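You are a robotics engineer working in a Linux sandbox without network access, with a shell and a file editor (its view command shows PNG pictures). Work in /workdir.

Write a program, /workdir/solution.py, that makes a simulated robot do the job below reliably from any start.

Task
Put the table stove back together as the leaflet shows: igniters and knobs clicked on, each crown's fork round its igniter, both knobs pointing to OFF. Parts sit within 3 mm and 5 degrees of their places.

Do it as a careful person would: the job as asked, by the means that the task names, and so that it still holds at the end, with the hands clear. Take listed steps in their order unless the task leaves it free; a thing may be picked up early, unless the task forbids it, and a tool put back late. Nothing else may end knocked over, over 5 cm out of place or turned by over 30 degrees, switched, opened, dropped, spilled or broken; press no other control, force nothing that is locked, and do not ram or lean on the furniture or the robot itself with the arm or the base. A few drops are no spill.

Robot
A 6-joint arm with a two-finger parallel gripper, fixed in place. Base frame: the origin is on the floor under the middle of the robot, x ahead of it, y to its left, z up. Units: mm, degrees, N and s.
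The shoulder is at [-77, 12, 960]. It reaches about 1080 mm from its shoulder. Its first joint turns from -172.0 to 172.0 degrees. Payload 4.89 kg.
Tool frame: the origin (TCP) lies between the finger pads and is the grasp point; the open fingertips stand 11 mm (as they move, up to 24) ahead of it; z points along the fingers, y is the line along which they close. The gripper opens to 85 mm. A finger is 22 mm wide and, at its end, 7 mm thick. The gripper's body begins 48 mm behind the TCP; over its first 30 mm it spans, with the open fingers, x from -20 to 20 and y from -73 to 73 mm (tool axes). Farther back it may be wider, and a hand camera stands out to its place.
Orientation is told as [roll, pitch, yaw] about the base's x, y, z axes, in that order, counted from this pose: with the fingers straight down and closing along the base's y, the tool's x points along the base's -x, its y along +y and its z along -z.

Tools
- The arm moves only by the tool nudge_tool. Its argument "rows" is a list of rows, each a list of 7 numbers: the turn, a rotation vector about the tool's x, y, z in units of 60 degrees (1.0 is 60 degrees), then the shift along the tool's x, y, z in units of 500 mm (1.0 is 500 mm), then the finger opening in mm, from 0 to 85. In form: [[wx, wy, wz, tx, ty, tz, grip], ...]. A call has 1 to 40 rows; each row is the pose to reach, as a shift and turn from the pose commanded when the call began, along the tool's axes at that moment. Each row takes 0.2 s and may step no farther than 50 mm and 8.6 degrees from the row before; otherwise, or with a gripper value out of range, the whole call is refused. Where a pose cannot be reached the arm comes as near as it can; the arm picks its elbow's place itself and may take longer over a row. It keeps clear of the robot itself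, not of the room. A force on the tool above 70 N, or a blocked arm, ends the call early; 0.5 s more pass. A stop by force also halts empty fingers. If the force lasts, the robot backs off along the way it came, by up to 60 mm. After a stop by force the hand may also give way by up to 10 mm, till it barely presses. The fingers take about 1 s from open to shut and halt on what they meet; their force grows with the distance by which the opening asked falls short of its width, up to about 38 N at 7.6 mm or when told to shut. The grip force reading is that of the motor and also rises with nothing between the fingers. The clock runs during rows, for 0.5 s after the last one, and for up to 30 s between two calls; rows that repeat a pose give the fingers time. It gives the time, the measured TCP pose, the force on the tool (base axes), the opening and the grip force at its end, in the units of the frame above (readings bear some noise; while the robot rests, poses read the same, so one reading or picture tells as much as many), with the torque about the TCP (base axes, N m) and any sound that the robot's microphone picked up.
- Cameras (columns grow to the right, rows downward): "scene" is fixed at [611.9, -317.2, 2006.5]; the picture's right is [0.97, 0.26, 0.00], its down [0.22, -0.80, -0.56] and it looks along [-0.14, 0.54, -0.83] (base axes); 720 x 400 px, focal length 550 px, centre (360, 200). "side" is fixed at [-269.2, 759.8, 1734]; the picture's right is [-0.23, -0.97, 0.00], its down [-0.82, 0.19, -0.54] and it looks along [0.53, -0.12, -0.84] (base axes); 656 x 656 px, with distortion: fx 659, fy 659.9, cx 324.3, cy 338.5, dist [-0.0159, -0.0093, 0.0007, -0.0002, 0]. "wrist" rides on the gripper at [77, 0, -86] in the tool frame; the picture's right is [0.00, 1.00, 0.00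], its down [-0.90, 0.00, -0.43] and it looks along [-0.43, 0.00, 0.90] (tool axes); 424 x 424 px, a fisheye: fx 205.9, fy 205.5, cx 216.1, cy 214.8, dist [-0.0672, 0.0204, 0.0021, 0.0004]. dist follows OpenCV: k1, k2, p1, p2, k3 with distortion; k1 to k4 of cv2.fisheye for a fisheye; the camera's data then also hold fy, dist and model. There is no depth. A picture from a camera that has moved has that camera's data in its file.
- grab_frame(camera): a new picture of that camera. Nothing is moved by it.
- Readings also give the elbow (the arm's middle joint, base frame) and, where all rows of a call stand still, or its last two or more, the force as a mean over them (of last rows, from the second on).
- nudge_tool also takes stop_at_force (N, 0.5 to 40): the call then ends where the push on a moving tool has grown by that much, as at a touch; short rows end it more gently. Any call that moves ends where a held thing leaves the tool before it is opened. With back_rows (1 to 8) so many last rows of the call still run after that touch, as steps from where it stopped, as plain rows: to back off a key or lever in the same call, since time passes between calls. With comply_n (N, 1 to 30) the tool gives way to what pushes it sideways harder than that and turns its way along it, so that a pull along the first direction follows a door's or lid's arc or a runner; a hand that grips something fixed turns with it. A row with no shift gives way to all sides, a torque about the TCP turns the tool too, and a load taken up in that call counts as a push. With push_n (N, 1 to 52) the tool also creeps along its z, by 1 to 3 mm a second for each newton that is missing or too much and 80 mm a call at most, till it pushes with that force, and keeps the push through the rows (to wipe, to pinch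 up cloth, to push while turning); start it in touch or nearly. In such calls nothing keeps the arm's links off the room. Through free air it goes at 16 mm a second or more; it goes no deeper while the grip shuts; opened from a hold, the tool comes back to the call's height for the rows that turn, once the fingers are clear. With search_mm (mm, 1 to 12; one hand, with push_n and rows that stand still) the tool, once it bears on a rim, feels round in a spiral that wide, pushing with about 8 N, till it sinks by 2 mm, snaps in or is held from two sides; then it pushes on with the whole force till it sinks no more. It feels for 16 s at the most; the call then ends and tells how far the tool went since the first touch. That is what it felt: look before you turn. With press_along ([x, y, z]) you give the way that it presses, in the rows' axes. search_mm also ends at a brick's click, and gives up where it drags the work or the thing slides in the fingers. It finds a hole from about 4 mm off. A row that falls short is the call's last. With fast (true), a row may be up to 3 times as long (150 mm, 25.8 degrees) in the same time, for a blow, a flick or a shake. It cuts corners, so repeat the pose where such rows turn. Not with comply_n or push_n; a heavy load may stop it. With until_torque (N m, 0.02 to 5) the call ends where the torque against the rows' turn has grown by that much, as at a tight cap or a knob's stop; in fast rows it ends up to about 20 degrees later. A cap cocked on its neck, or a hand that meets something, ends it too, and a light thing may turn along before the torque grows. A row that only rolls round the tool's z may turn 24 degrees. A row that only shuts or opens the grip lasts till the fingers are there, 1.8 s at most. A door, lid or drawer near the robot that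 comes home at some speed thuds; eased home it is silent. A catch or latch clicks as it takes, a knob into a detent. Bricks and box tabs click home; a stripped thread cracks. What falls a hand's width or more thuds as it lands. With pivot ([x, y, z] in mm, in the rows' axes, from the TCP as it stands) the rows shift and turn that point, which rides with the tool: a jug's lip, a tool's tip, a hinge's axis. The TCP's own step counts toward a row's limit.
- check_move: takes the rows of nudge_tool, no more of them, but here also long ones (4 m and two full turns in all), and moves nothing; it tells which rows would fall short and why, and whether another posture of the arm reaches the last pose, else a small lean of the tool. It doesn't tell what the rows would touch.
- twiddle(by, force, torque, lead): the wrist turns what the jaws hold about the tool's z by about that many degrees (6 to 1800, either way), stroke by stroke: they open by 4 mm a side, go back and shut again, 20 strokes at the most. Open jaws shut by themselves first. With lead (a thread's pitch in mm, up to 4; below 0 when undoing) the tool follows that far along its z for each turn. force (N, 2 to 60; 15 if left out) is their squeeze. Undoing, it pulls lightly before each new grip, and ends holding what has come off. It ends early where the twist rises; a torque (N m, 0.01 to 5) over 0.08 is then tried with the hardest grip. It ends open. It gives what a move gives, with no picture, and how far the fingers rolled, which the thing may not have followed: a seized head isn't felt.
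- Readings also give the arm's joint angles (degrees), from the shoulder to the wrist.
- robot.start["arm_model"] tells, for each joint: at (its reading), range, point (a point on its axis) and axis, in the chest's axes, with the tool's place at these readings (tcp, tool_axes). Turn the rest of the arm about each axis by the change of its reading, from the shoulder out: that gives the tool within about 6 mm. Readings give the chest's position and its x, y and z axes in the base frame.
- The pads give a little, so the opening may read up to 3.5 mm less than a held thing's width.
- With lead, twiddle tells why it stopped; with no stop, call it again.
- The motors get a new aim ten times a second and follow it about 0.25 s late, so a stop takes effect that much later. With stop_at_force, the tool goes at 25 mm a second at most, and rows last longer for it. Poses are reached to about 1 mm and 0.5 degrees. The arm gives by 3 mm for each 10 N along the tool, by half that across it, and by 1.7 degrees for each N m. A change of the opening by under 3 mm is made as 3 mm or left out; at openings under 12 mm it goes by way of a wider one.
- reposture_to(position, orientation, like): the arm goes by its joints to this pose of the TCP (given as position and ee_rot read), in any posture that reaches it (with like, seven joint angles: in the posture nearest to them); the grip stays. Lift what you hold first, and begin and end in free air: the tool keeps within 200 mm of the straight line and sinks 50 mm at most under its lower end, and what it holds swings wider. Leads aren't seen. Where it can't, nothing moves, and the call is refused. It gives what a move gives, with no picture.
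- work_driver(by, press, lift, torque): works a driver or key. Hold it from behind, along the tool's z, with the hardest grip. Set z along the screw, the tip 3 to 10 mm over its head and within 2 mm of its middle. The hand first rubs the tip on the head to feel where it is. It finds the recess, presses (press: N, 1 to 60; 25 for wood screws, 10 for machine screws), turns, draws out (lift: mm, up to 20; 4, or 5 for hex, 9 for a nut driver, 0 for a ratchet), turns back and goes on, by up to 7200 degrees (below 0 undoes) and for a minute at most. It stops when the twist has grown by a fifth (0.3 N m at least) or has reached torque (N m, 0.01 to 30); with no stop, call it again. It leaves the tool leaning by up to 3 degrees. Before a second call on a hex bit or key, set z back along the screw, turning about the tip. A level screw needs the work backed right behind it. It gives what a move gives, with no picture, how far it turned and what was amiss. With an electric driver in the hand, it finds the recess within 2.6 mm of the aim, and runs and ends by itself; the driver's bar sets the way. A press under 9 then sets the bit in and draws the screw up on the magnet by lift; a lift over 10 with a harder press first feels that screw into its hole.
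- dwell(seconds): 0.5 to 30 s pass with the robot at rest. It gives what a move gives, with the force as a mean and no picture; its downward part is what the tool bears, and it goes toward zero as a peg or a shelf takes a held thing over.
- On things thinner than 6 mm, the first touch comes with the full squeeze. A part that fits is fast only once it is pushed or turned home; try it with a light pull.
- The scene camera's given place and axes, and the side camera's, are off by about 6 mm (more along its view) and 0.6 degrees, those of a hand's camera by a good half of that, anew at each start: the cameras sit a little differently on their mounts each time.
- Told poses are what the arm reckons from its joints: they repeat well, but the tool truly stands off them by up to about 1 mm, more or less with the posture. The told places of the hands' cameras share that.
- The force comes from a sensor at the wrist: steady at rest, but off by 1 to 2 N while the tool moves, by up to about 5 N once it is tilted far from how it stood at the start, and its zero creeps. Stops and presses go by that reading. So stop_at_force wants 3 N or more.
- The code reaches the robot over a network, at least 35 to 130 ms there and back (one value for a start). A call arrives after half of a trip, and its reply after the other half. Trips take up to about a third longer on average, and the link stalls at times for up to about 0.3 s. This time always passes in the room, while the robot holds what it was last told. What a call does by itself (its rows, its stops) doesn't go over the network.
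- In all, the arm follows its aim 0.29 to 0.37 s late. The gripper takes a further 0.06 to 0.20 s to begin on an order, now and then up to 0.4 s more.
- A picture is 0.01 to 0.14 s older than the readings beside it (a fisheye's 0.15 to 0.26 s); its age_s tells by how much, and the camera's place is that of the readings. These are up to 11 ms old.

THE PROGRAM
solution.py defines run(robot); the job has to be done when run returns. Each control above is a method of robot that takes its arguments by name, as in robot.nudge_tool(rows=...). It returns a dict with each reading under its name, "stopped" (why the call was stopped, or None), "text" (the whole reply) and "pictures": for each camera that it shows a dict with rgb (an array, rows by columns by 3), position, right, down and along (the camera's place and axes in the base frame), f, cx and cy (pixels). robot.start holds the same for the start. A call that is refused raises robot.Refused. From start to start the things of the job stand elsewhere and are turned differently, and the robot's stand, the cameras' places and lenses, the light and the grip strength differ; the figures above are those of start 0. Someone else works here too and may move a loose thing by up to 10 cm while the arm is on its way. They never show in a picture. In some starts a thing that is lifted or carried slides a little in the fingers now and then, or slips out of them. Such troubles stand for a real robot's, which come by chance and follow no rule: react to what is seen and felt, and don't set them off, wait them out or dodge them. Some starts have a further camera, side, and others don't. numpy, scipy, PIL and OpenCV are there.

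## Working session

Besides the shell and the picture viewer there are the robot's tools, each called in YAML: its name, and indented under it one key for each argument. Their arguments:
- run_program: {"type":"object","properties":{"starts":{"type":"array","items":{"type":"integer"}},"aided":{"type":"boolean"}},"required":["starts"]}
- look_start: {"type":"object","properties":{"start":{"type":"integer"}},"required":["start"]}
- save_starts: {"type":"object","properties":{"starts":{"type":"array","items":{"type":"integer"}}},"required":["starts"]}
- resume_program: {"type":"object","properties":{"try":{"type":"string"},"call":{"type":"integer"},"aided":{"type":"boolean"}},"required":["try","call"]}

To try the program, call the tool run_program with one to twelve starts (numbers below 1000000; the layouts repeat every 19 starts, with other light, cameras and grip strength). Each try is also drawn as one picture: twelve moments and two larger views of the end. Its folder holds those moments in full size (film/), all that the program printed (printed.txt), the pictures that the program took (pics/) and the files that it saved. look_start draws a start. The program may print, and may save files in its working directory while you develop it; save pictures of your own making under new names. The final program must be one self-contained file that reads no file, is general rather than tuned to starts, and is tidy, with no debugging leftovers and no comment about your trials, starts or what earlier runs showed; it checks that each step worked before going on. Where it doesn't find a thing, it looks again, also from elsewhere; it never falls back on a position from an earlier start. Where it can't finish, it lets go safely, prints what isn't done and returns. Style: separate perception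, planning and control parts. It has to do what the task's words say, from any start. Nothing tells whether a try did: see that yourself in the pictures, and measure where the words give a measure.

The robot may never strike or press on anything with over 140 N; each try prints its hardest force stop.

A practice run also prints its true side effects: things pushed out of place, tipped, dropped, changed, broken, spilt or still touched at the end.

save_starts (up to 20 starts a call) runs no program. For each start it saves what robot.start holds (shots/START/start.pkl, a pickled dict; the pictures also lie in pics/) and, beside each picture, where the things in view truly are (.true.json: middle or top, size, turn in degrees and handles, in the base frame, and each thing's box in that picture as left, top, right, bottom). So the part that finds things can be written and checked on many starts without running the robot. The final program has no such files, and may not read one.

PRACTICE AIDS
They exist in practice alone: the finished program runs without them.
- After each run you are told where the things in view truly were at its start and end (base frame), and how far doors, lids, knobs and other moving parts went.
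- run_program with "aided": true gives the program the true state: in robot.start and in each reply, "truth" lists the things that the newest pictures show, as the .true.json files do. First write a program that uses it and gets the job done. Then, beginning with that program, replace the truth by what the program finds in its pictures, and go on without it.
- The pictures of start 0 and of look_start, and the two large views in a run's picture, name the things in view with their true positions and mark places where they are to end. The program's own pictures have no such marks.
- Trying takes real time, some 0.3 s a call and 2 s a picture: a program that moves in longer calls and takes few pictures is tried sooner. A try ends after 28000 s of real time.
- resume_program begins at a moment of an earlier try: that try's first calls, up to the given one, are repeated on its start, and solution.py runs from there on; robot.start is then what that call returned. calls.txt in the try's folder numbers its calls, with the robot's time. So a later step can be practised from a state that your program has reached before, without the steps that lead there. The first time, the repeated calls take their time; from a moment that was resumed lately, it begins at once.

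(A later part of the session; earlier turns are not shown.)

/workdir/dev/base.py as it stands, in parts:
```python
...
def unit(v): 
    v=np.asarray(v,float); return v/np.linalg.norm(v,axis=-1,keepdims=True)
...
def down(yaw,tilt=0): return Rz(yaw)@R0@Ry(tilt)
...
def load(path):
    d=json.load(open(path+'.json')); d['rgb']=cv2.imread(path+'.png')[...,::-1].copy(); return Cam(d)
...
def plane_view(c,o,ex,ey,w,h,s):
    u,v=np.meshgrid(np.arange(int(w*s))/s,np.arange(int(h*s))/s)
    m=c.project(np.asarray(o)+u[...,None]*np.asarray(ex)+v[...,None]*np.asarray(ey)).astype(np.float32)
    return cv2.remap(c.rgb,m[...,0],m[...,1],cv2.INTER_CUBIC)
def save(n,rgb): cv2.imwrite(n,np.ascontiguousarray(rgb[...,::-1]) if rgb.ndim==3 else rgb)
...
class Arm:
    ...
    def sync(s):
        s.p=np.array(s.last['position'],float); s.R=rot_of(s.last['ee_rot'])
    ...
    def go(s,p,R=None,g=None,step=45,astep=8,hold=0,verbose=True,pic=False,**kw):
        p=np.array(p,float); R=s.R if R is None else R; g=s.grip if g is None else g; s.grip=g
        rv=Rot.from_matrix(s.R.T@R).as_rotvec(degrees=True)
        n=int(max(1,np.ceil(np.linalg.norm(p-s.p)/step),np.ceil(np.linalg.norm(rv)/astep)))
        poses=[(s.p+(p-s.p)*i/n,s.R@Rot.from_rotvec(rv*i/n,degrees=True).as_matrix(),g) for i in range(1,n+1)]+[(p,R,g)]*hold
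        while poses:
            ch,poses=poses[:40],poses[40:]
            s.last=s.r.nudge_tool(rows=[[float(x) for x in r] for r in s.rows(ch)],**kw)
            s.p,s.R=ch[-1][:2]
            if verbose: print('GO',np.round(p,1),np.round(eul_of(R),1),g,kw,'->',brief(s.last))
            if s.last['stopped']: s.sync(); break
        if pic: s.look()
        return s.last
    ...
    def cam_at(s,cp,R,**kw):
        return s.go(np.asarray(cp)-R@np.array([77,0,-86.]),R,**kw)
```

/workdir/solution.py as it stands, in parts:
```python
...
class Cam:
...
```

View /workdir/tmp/l1.png

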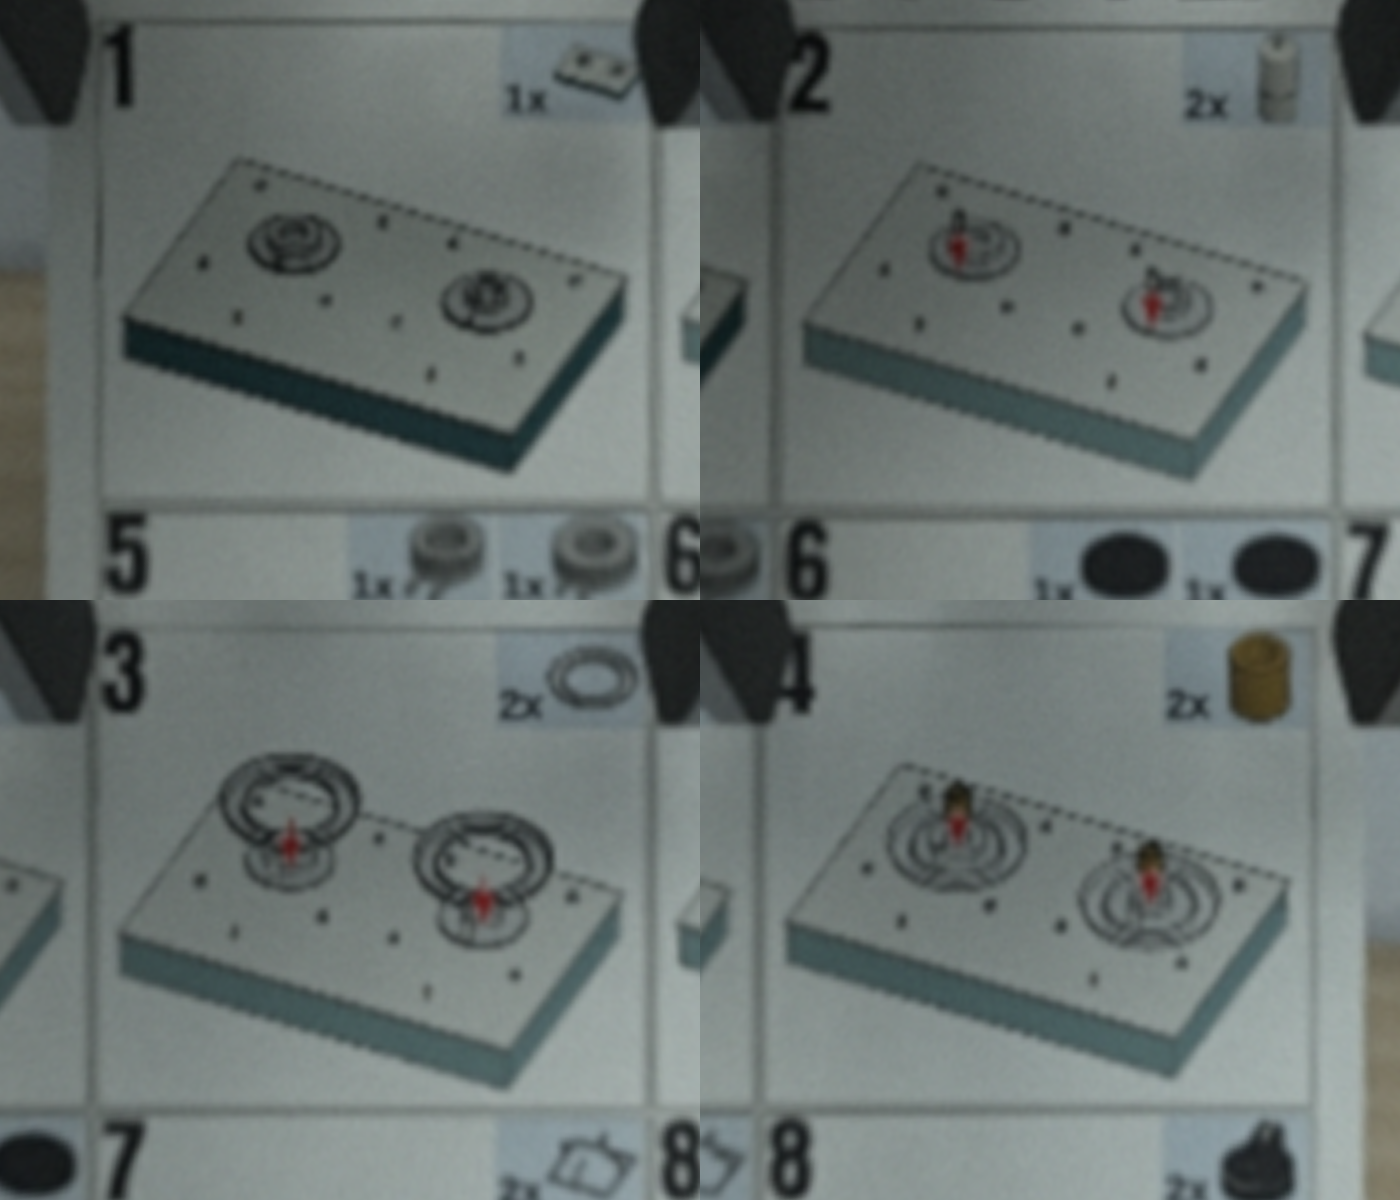

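View /workdir/tmp/l2.png

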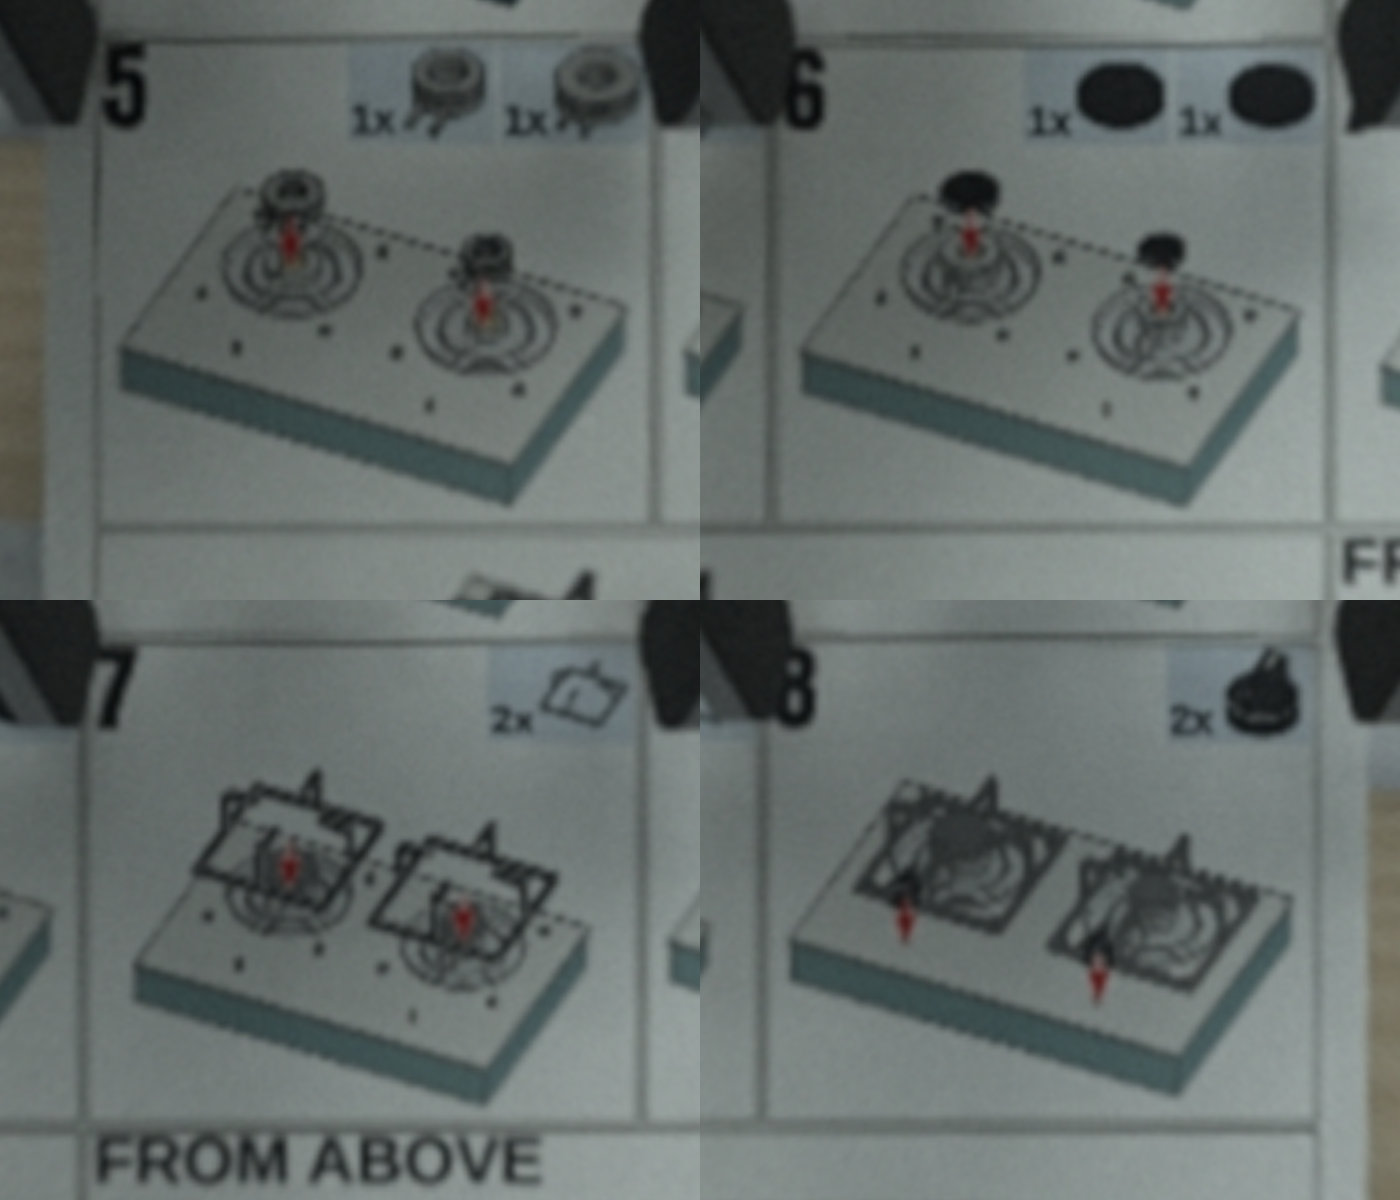

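View /workdir/tmp/l3.png

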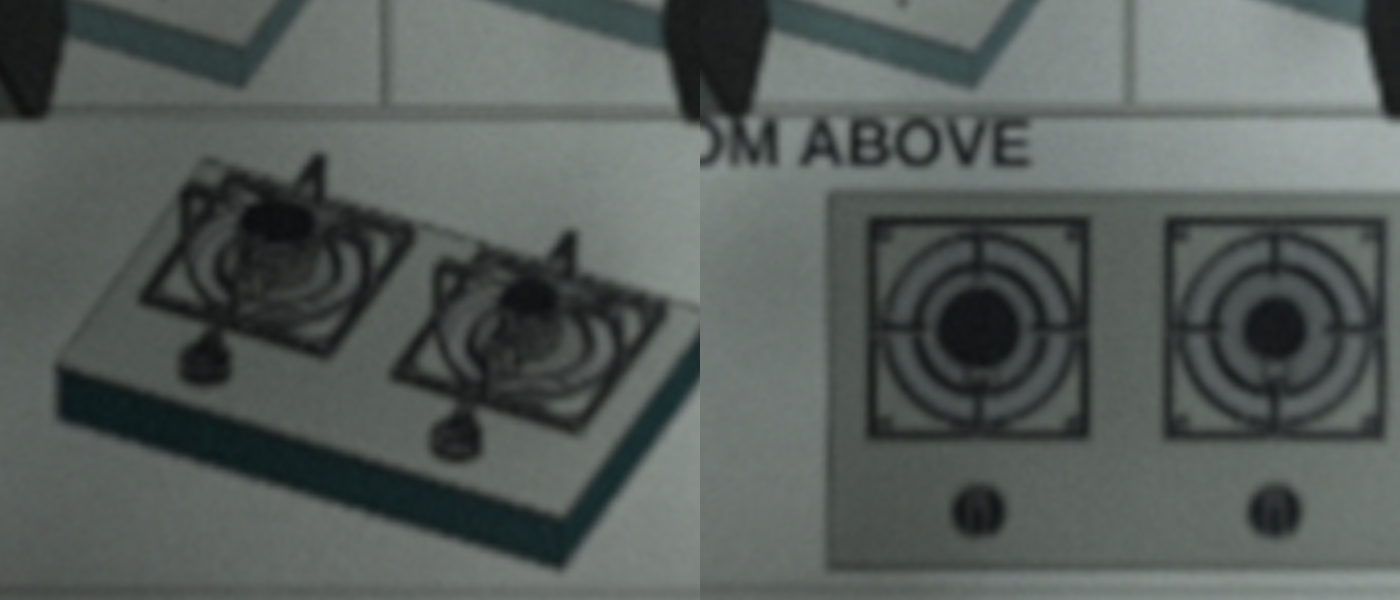

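```bash
cd /workdir; python3 - <<'EOF'
s=open('dev/base.py').read()
s=s.replace("if s.last['stopped']: s.sync(); break","if s.last['stopped'] or 'out of reach' in s.last['text']: s.sync(); break")
open('dev/base.py','w').write(s)
EOF
cat > dev/e2.py <<'EOF'
def orbit(a,c,dist,views,zsafe):
    for yw,tl in views:
        R=down(yw,-tl)
        al=R@np.array([-0.43,0,0.9])
        cp=np.array(c)-al*dist
        p=cp-R@np.array([77,0,-86.])
        if p[2]<zsafe: 
            cp=cp-al*((zsafe-p[2])/-al[2])
        a.cam_at(cp,R,pic=True,hold=1)
def run(robot):
    a=Arm(robot)
    a.go([250,500,1000],down(45),pic=True)
    V=[(45,-25),(45,0),(45,25),(-45,10),(135,10)]
    W=[(45,-25),(45,25),(-45,20),(135,20)]
    for c in ([268,633,805],[409,492,805],[185,551,805],[326,410,805]):
        orbit(a,c,100,V,845)
    a.go([400,400,900],down(45))
    for c in ([514,359,760],[562,438,755],[465,310,760],[345,286,755],[644,410,756]):
        a.go([c[0],c[1],870],down(45))
        orbit(a,c,100,W[:3],812)
    for c in ([578,191,754],[741,309,770]):
        a.go([c[0],c[1],870],down(45))
        orbit(a,c,130,W[:3],840)
    a.go([400,400,900],down(45))
    for c in ([151,822,753],[134,742,758],[12,637,761]):
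        a.go([c[0],c[1],870],down(45))
        orbit(a,c,100,[(45,-25),(135,0),(45,20)],830)
EOF
cat dev/base.py dev/e2.py > solution.py
```

```text
(no output)
```

run_program:
  starts: [0]
  aided: true

```text
start 0: the program ran to its end; ended at 173 s after 114 calls; force stops 0; side effects: none; picture: runs/004_start0/film.png
truly, at the start (base frame, mm): table stove middle [317.0, 543.0, 778.0], turned -45.0 degrees; drip ring middle [-26.0, 780.0, 754.0], turned -45.0 degrees; mixer tube middle [106.0, 676.0, 761.0], turned 9.0 degrees; large burner crown middle [134.0, 742.0, 758.0], turned -45.0 degrees; large burner cap middle [230.0, 838.0, 756.0], turned -45.0 degrees; pan support middle [96.0, 902.0, 777.0], turned -45.0 degrees; drip ring middle [578.0, 191.0, 754.0], turned -128.0 degrees; mixer tube middle [465.0, 310.0, 761.0], turned -45.0 degrees; small burner crown middle [514.0, 359.0, 758.0], turned -45.0 degrees; small burner cap middle [644.0, 410.0, 756.0], turned 135.0 degrees; pan support middle [741.0, 309.0, 776.0], turned -56.0 degrees; igniter middle [151.0, 822.0, 753.0], turned 41.0 degrees; stove knob middle [12.0, 637.0, 761.0], turned 21.0 degrees; igniter middle [562.0, 438.0, 753.0], turned -52.0 degrees; stove knob middle [345.0, 286.0, 753.0], turned -41.0 degrees; grey drying board middle [73.0, 808.0, 748.0], turned -45.0 degrees
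truly, at the end (base frame, mm): table stove middle [317.0, 543.0, 778.0], turned -45.0 degrees; drip ring middle [-26.0, 780.0, 754.0], turned -45.0 degrees; mixer tube middle [106.0, 676.0, 761.0], turned 9.0 degrees; large burner crown middle [72.0, 729.0, 758.0], turned -48.0 degrees; large burner cap middle [230.0, 838.0, 756.0], turned -45.0 degrees; pan support middle [96.0, 902.0, 777.0], turned -45.0 degrees; drip ring middle [578.0, 191.0, 754.0], turned -128.0 degrees; mixer tube middle [465.0, 310.0, 761.0], turned -45.0 degrees; small burner crown middle [514.0, 359.0, 758.0], turned -45.0 degrees; small burner cap middle [644.0, 410.0, 756.0], turned 135.0 degrees; pan support middle [741.0, 309.0, 776.0], turned -56.0 degrees; igniter middle [152.0, 821.0, 753.0], turned -47.0 degrees; stove knob middle [12.0, 637.0, 761.0], turned 21.0 degrees; igniter middle [562.0, 438.0, 753.0], turned -52.0 degrees; stove knob middle [345.0, 286.0, 753.0], turned -41.0 degrees; grey drying board middle [73.0, 808.0, 748.0], turned -45.0 degrees
O [173.4 844.4 830. ] [-0. 25. 45.] 85 {} -> t: 146.1 | position: [169.2, 838.7, 838.6] | ee_rot: [0.0, 19.2, 44.9] | force: [-0.7, -0.2, -0.8] | moment: [0.03, -0.04, 0.04] | grip_width: 85.2 | finger_force: 0.0 | out of reach, approached as far as the arm can: row 4 (row 4: joint 3 at its end (1 is at the shoulder); short by 12.0 mm and 6.0 degrees)
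GO [151.6 821.4 830. ] [  0.   0. 135.] 85 {} -> t: 150.3 | position: [150.8, 821.6, 829.4] | ee_rot: [0.1, 0.1, 134.9] | force: [-0.5, 0.0, 0.1] | moment: [0.0, -0.07, 0.01] | grip_width: 85.2 | finger_force: 0.0
GO [128.2 799.2 830. ] [ -0. -20.  45.] 85 {} -> t: 153.6 | position: [127.6, 799.7, 830.1] | ee_rot: [0.2, -19.7, 44.9] | force: [-0.4, 0.5, 0.3] | moment: [-0.07, -0.06, -0.01] | grip_width: 85.2 | finger_force: 0.1
GO [134. 742. 870.] [ 0.  0. 45.] 85 {} -> t: 155.0 | position: [133.8, 742.2, 870.1] | ee_rot: [0.0, 0.0, 45.1] | force: [-0.5, 0.3, -0.1] | moment: [-0.04, -0.08, 0.04] | grip_width: 85.2 | finger_force: 0.1
GO [156.4 764.4 830. ] [-0. 25. 45.] 85 {} -> t: 156.6 | position: [156.3, 764.8, 829.8] | ee_rot: [0.0, 25.0, 45.2] | force: [-0.2, -0.3, -0.3] | moment: [0.03, -0.01, 0.02] | grip_width: 85.2 | finger_force: 0.0
GO [132.9 743.1 830. ] [  0.   0. 135.] 85 {} -> t: 159.9 | position: [132.6, 743.6, 830.5] | ee_rot: [0.1, -0.1, 135.1] | force: [-0.1, 0.0, -0.3] | moment: [0.0, -0.02, -0.01] | grip_width: 85.2 | finger_force: 0.0
GO [114.8 722.8 830. ] [ -0. -20.  45.] 85 {} -> t: 163.3 | position: [114.5, 723.5, 830.0] | ee_rot: [0.0, -19.8, 45.0] | force: [-0.6, 0.2, -0.1] | moment: [-0.03, -0.11, -0.01] | grip_width: 85.2 | finger_force: 0.0
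GO [ 12. 637. 870.] [ 0.  0. 45.] 85 {} -> t: 164.8 | position: [10.9, 636.9, 870.8] | ee_rot: [0.0, 0.0, 45.1] | force: [-0.4, -0.1, -0.3] | moment: [-0.01, -0.04, 0.01] | grip_width: 85.2 | finger_force: 0.1
GO [ 34.5 659.5 830. ] [-0. 25. 45.] 85 {} -> t: 166.4 | position: [34.0, 659.3, 830.4] | ee_rot: [0.2, 24.9, 45.3] | force: [-0.8, 0.3, -0.5] | moment: [-0.06, -0.07, 0.09] | grip_width: 85.2 | finger_force: 0.0
GO [  9.9 639.1 830. ] [  0.   0. 135.] 85 {} -> t: 169.8 | position: [10.0, 639.5, 830.5] | ee_rot: [0.2, -0.1, 135.2] | force: [-0.3, -0.4, 0.1] | moment: [0.08, -0.06, 0.05] | grip_width: 85.2 | finger_force: 0.0
GO [ -5. 620. 830.] [ -0. -20.  45.] 85 {} -> t: 173.1 | position: [-5.3, 620.4, 830.7] | ee_rot: [0.3, -19.9, 44.7] | force: [-0.6, 0.4, -0.5] | moment: [-0.03, -0.12, -0.03] | grip_width: 85.2 | finger_force: 0.1
```

```bash
cd /workdir/dev; cat >> viz.py <<'EOF'
from base import *
import glob
def pics(run,cam='wrist'):
    d=glob.glob(f'/workdir/runs/{run:03d}_*')[0]
    return [f[:-4] for f in sorted(glob.glob(d+f'/pics/*_{cam}.png'),key=lambda f:int(f.split('/')[-1].split('_')[0]))]
def norm(im,g=0.7):
    f=im.astype(np.float32); f/=np.percentile(f,99.5); return (np.clip(f,0,1)**g*255).astype(np.uint8)
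def look(c,P,w,s,g=0.7):
    P=np.asarray(P,float); d=unit(P-c.p); ex=unit(np.cross(d,[0,0,1])) if abs(d[2])<.99 else unit(-c.R[:,0]+d*(c.R[:,0]@d)); ey=np.cross(d,ex)
    return norm(plane_view(c,P-ex*w/2-ey*w/2,ex,ey,w,w,s),g)
def grid(ims,n):
    ims=list(ims)
    while len(ims)%n: ims.append(ims[0]*0)
    return np.vstack([np.hstack(ims[i:i+n]) for i in range(0,len(ims),n)])
EOF
python3 -c "
from viz import *
fs=pics(4); print(len(fs))
C=[load(f) for f in fs]
save('../tmp/a.png',grid([C[1].rgb,C[2].rgb,C[3].rgb,C[4].rgb,C[13].rgb,C[27].rgb],3))
save('../tmp/b.png',grid([look(C[i],[268,633,805],110,4) for i in (2,3,4)]+[look(C[i],[409,492,805],110,4) for i in (7,9,11)]+[look(C[i],[185,551,805],88,5) for i in (12,14,16)],3))
"
```

```text
52
```

View /workdir/tmp/a.png

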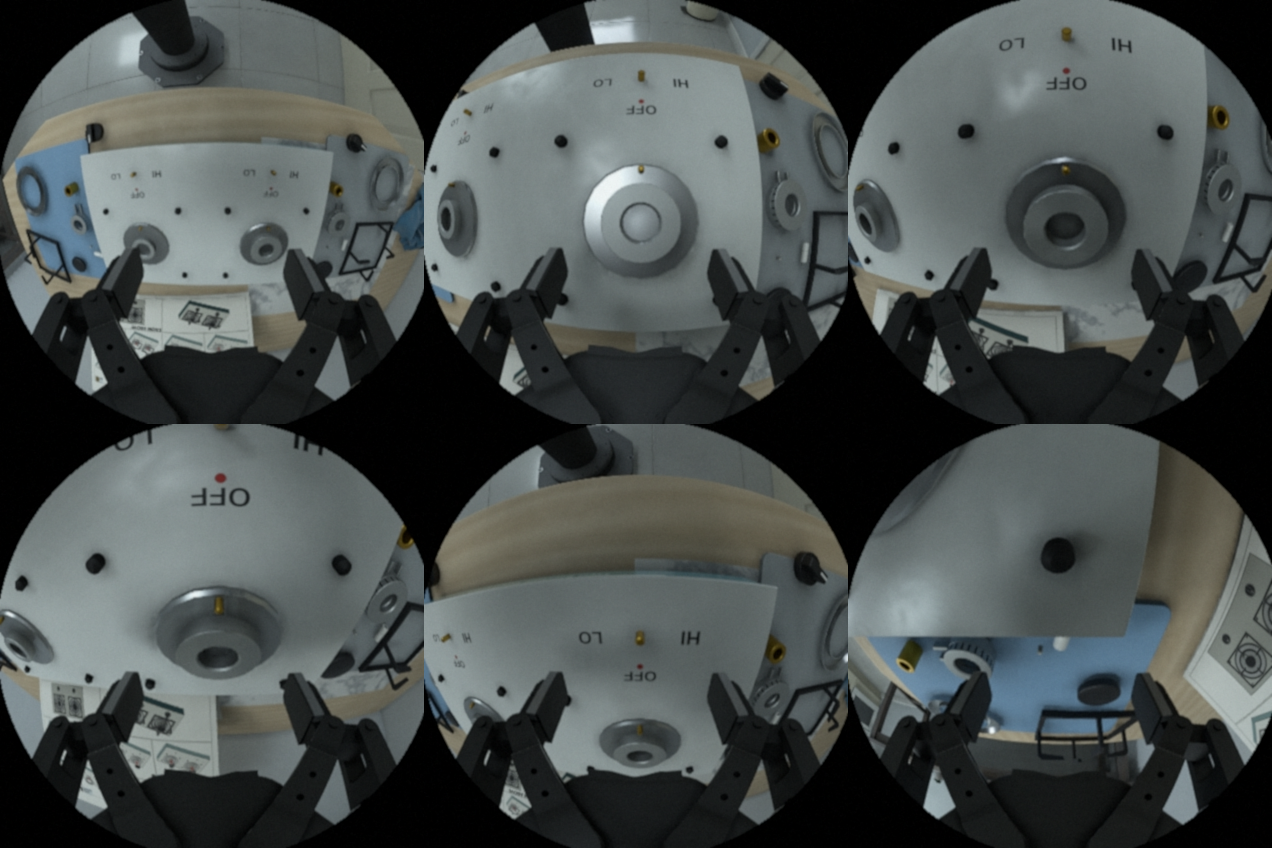

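View /workdir/tmp/b.png

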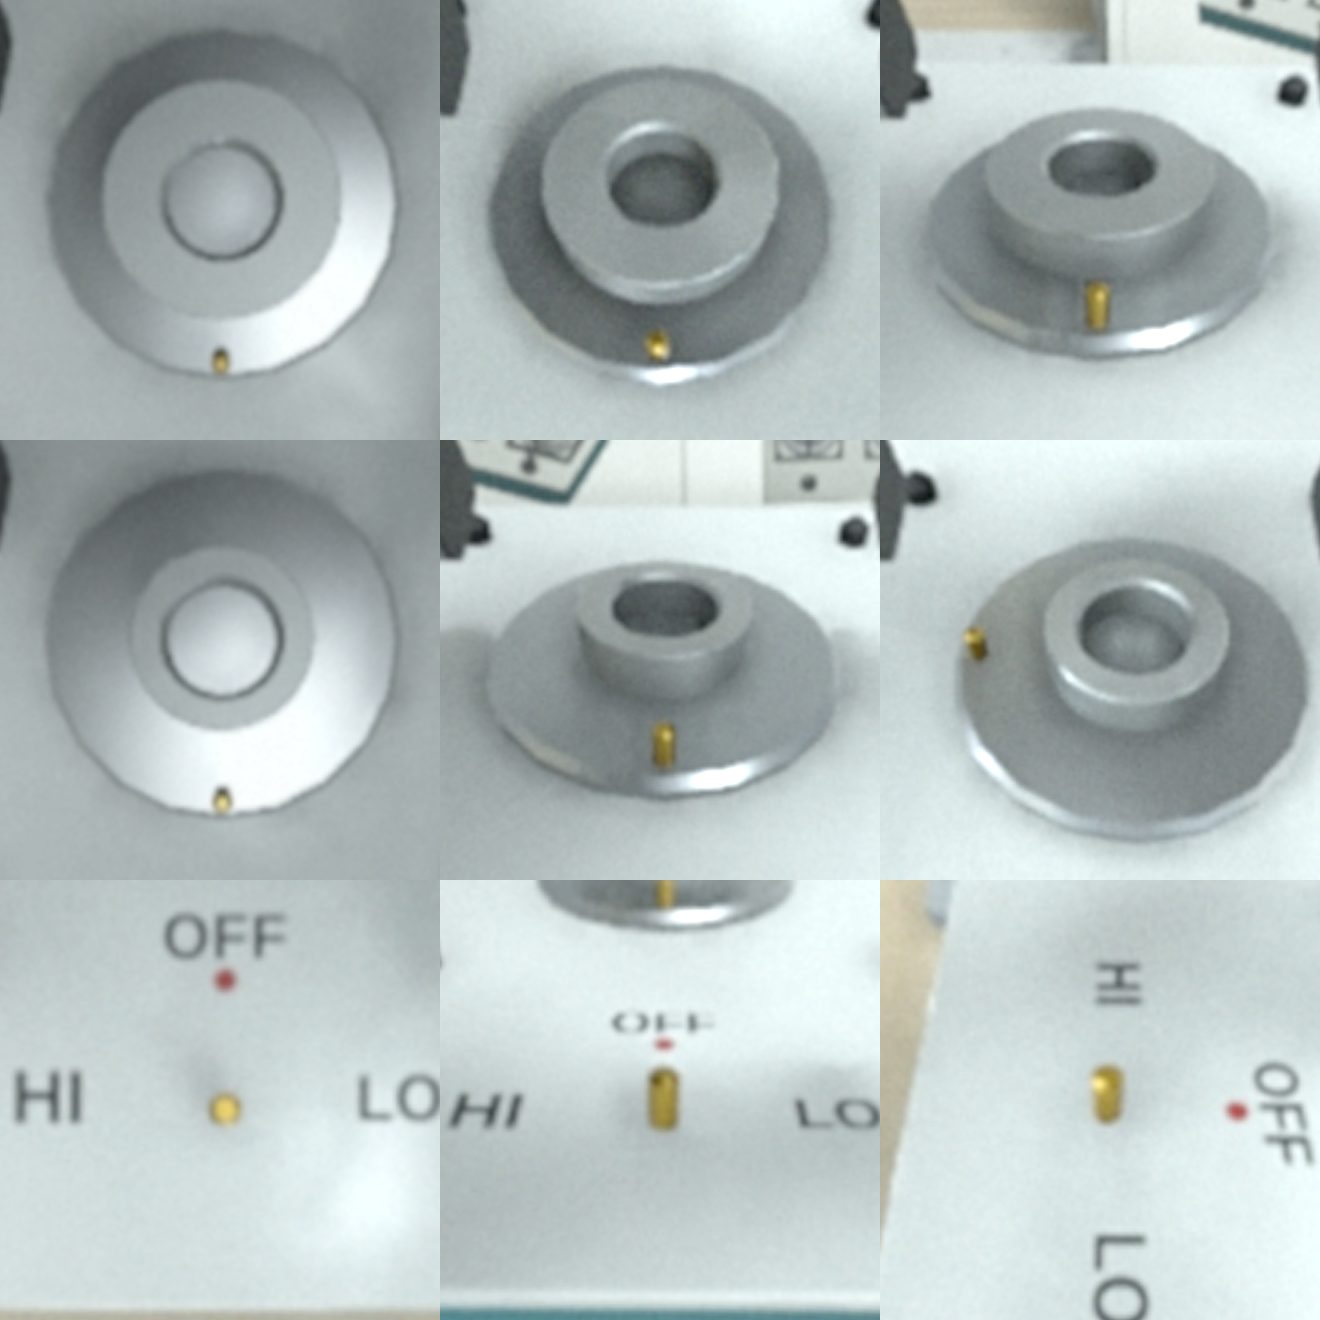

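```bash
cd /workdir/dev; python3 -c "
from viz import *
fs=pics(4)
C=[load(f) for f in fs]
P=[[514,359,760],[562,438,755],[465,310,760],[345,286,755],[644,410,756],[578,191,754],[741,309,770],[151,822,753],[72,729,758],[12,637,761]]
W=[88,44,55,55,88,160,220,44,110,55]
ims=[look(C[22+3*i+j],P[i],W[i],440/W[i]) for i in range(10) for j in range(3)]
save('../tmp/a.png',grid(ims[:9],3));save('../tmp/b.png',grid(ims[9:18],3));save('../tmp/c.png',grid(ims[18:],3))
"
```

```text
(no output)
```

View /workdir/tmp/a.png

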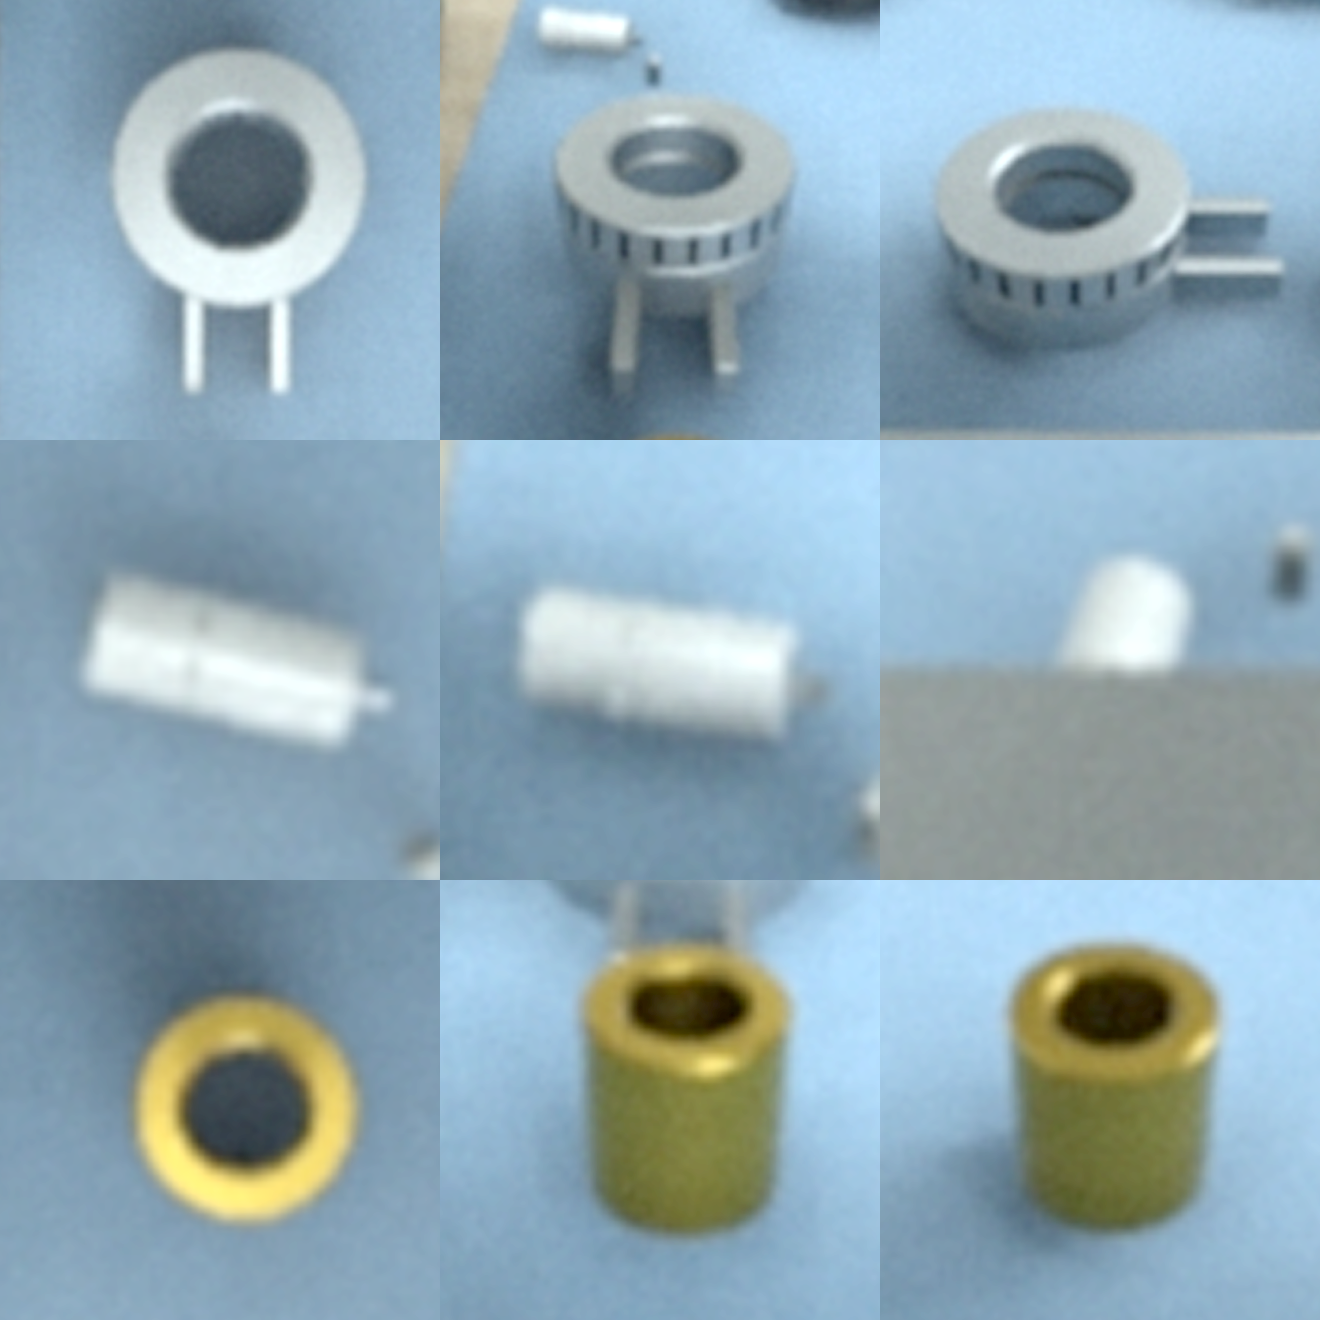

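View /workdir/tmp/b.png

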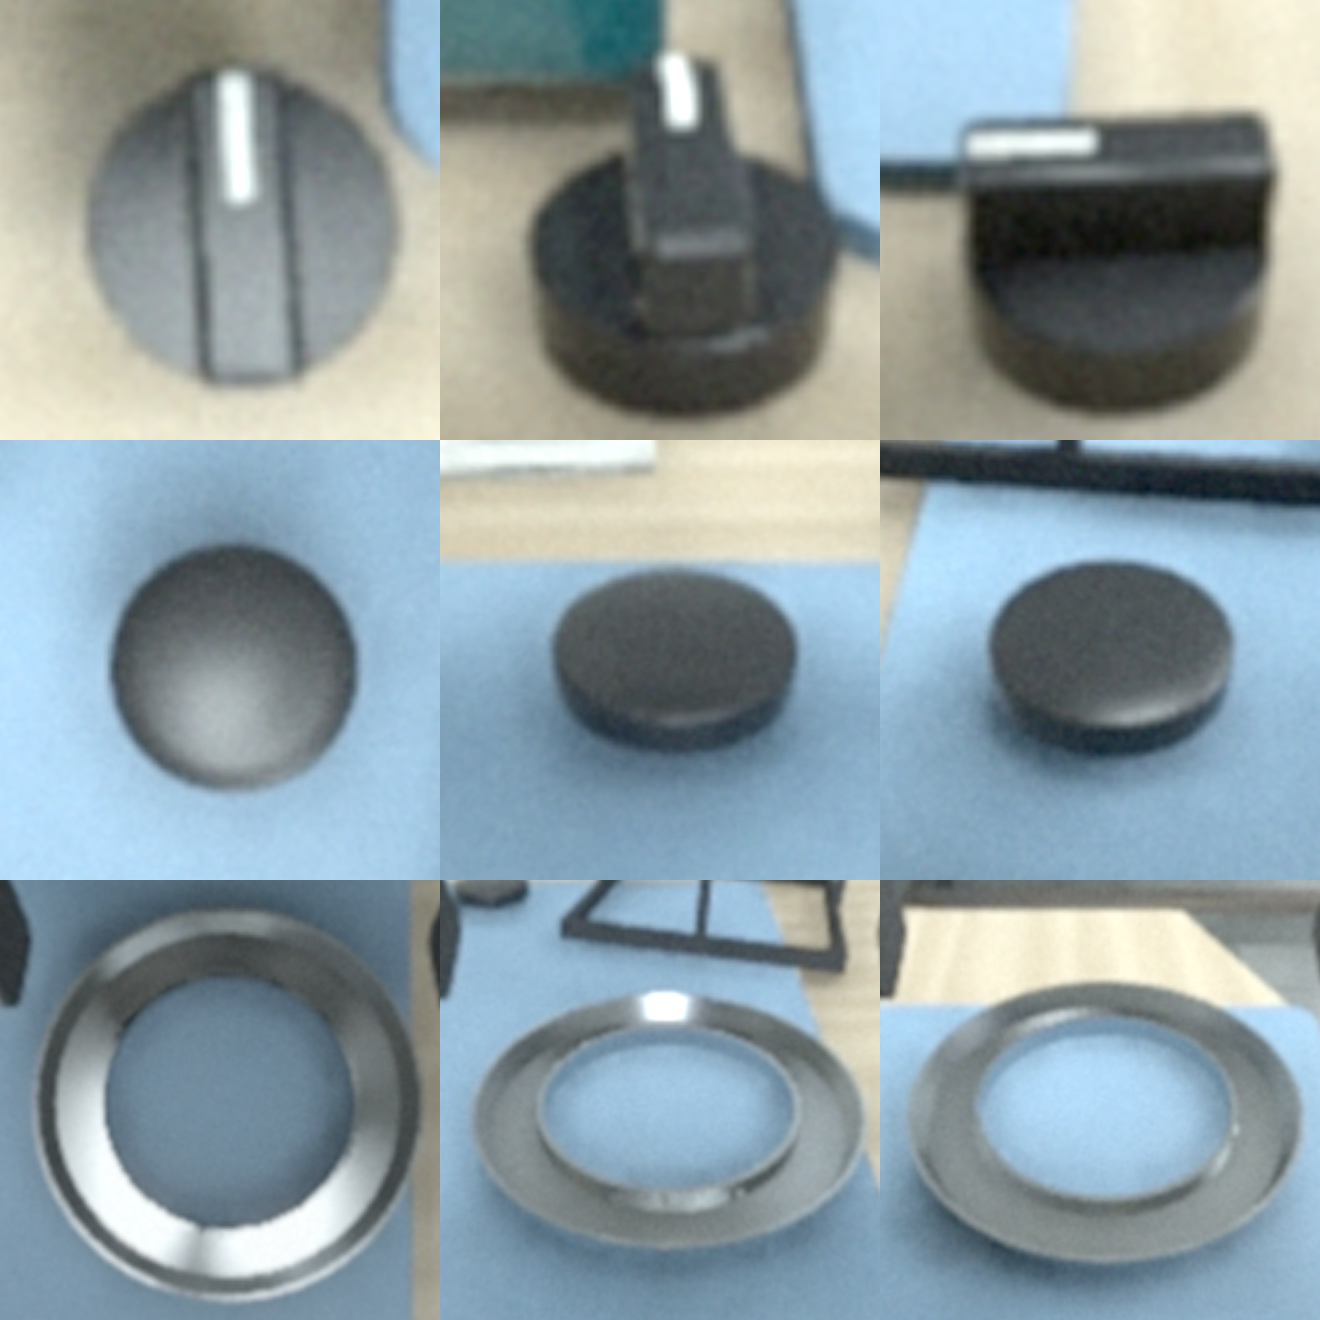

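View /workdir/tmp/c.png

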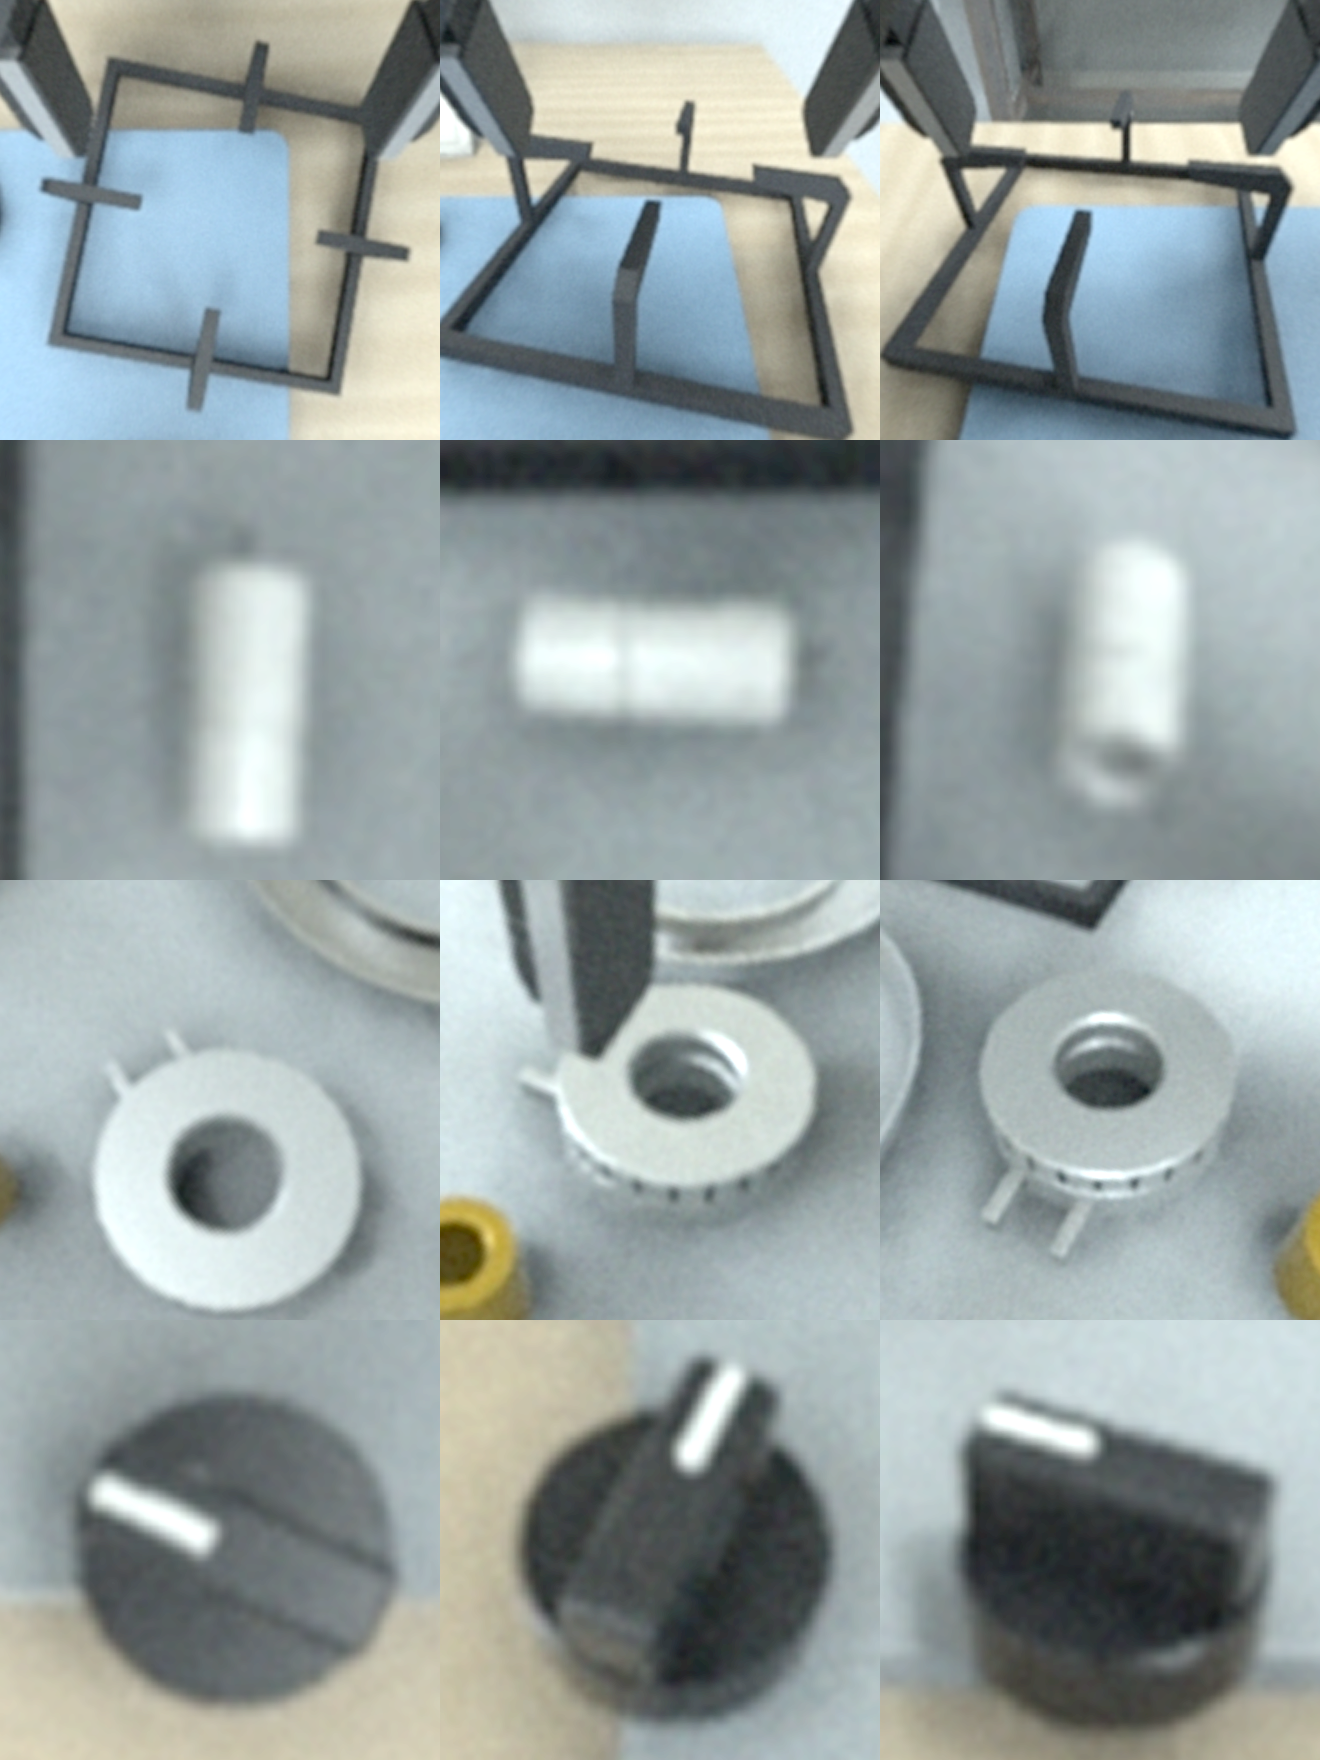

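```bash
cd /workdir/dev; python3 -c "
from viz import *
ims=[]
for s,c in [(5,'scene'),(11,'scene'),(9,'scene'),(10,'scene'),(12,'scene'),(17,'scene'),(16,'scene'),(1,'scene')]:
    st=pickle.load(open(f'../shots/{s}/start.pkl','rb')); cam=Cam(st['pictures'][c]); p=np.array(st['position'])
    ims.append(look(cam,p+[0,0,70],300,1.3,0.5))
save('../tmp/a.png',grid(ims,4))
"; python3 -c "
import cv2; print(cv2.imread('/workdir/runs/004_start0/film/03_47s.png') is None)"; ls /workdir/runs/004_start0/film; ls -la --time-style=full-iso /workdir/runs/004_start0 /workdir/solution.py
```

```text
True
00_0s.png
01_11s.png
02_26s.png
03_37s.png
04_53s.png
05_63s.png
06_82s.png
07_96s.png
08_117s.png
09_132s.png
10_160s.png
11_173s.png
-rw-r--r-- 1 agent agent 5412 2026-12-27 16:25:20.945222671 +0000 /workdir/solution.py

/workdir/runs/004_start0:
total 1384
drwxr-xr-x 4 agent agent    4096 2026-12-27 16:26:46.069225782 +0000 .
drwxr-xr-x 5 agent agent    4096 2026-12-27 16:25:31.237223047 +0000 ..
-rw-r--r-- 1 agent agent    2441 1970-01-01 00:00:00.000000000 +0000 calls.txt
drwxr-xr-x 2 agent agent    4096 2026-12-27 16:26:46.061225782 +0000 film
-rw-r--r-- 1 agent agent 1368450 1970-01-01 00:00:00.000000000 +0000 film.png
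drwxr-xr-x 2 agent agent    4096 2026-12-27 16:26:38.194951361 +0000 pics
-rw-r--r-- 1 agent agent   13613 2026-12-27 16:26:37.697225476 +0000 printed.txt
-rw-r--r-- 1 agent agent    5412 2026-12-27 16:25:31.241534371 +0000 solution.py[ WARN:0@0.007] global loadsave.cpp:275 findDecoder imread_('/workdir/runs/004_start0/film/03_47s.png'): can't open/read file: check file path/integrity
```

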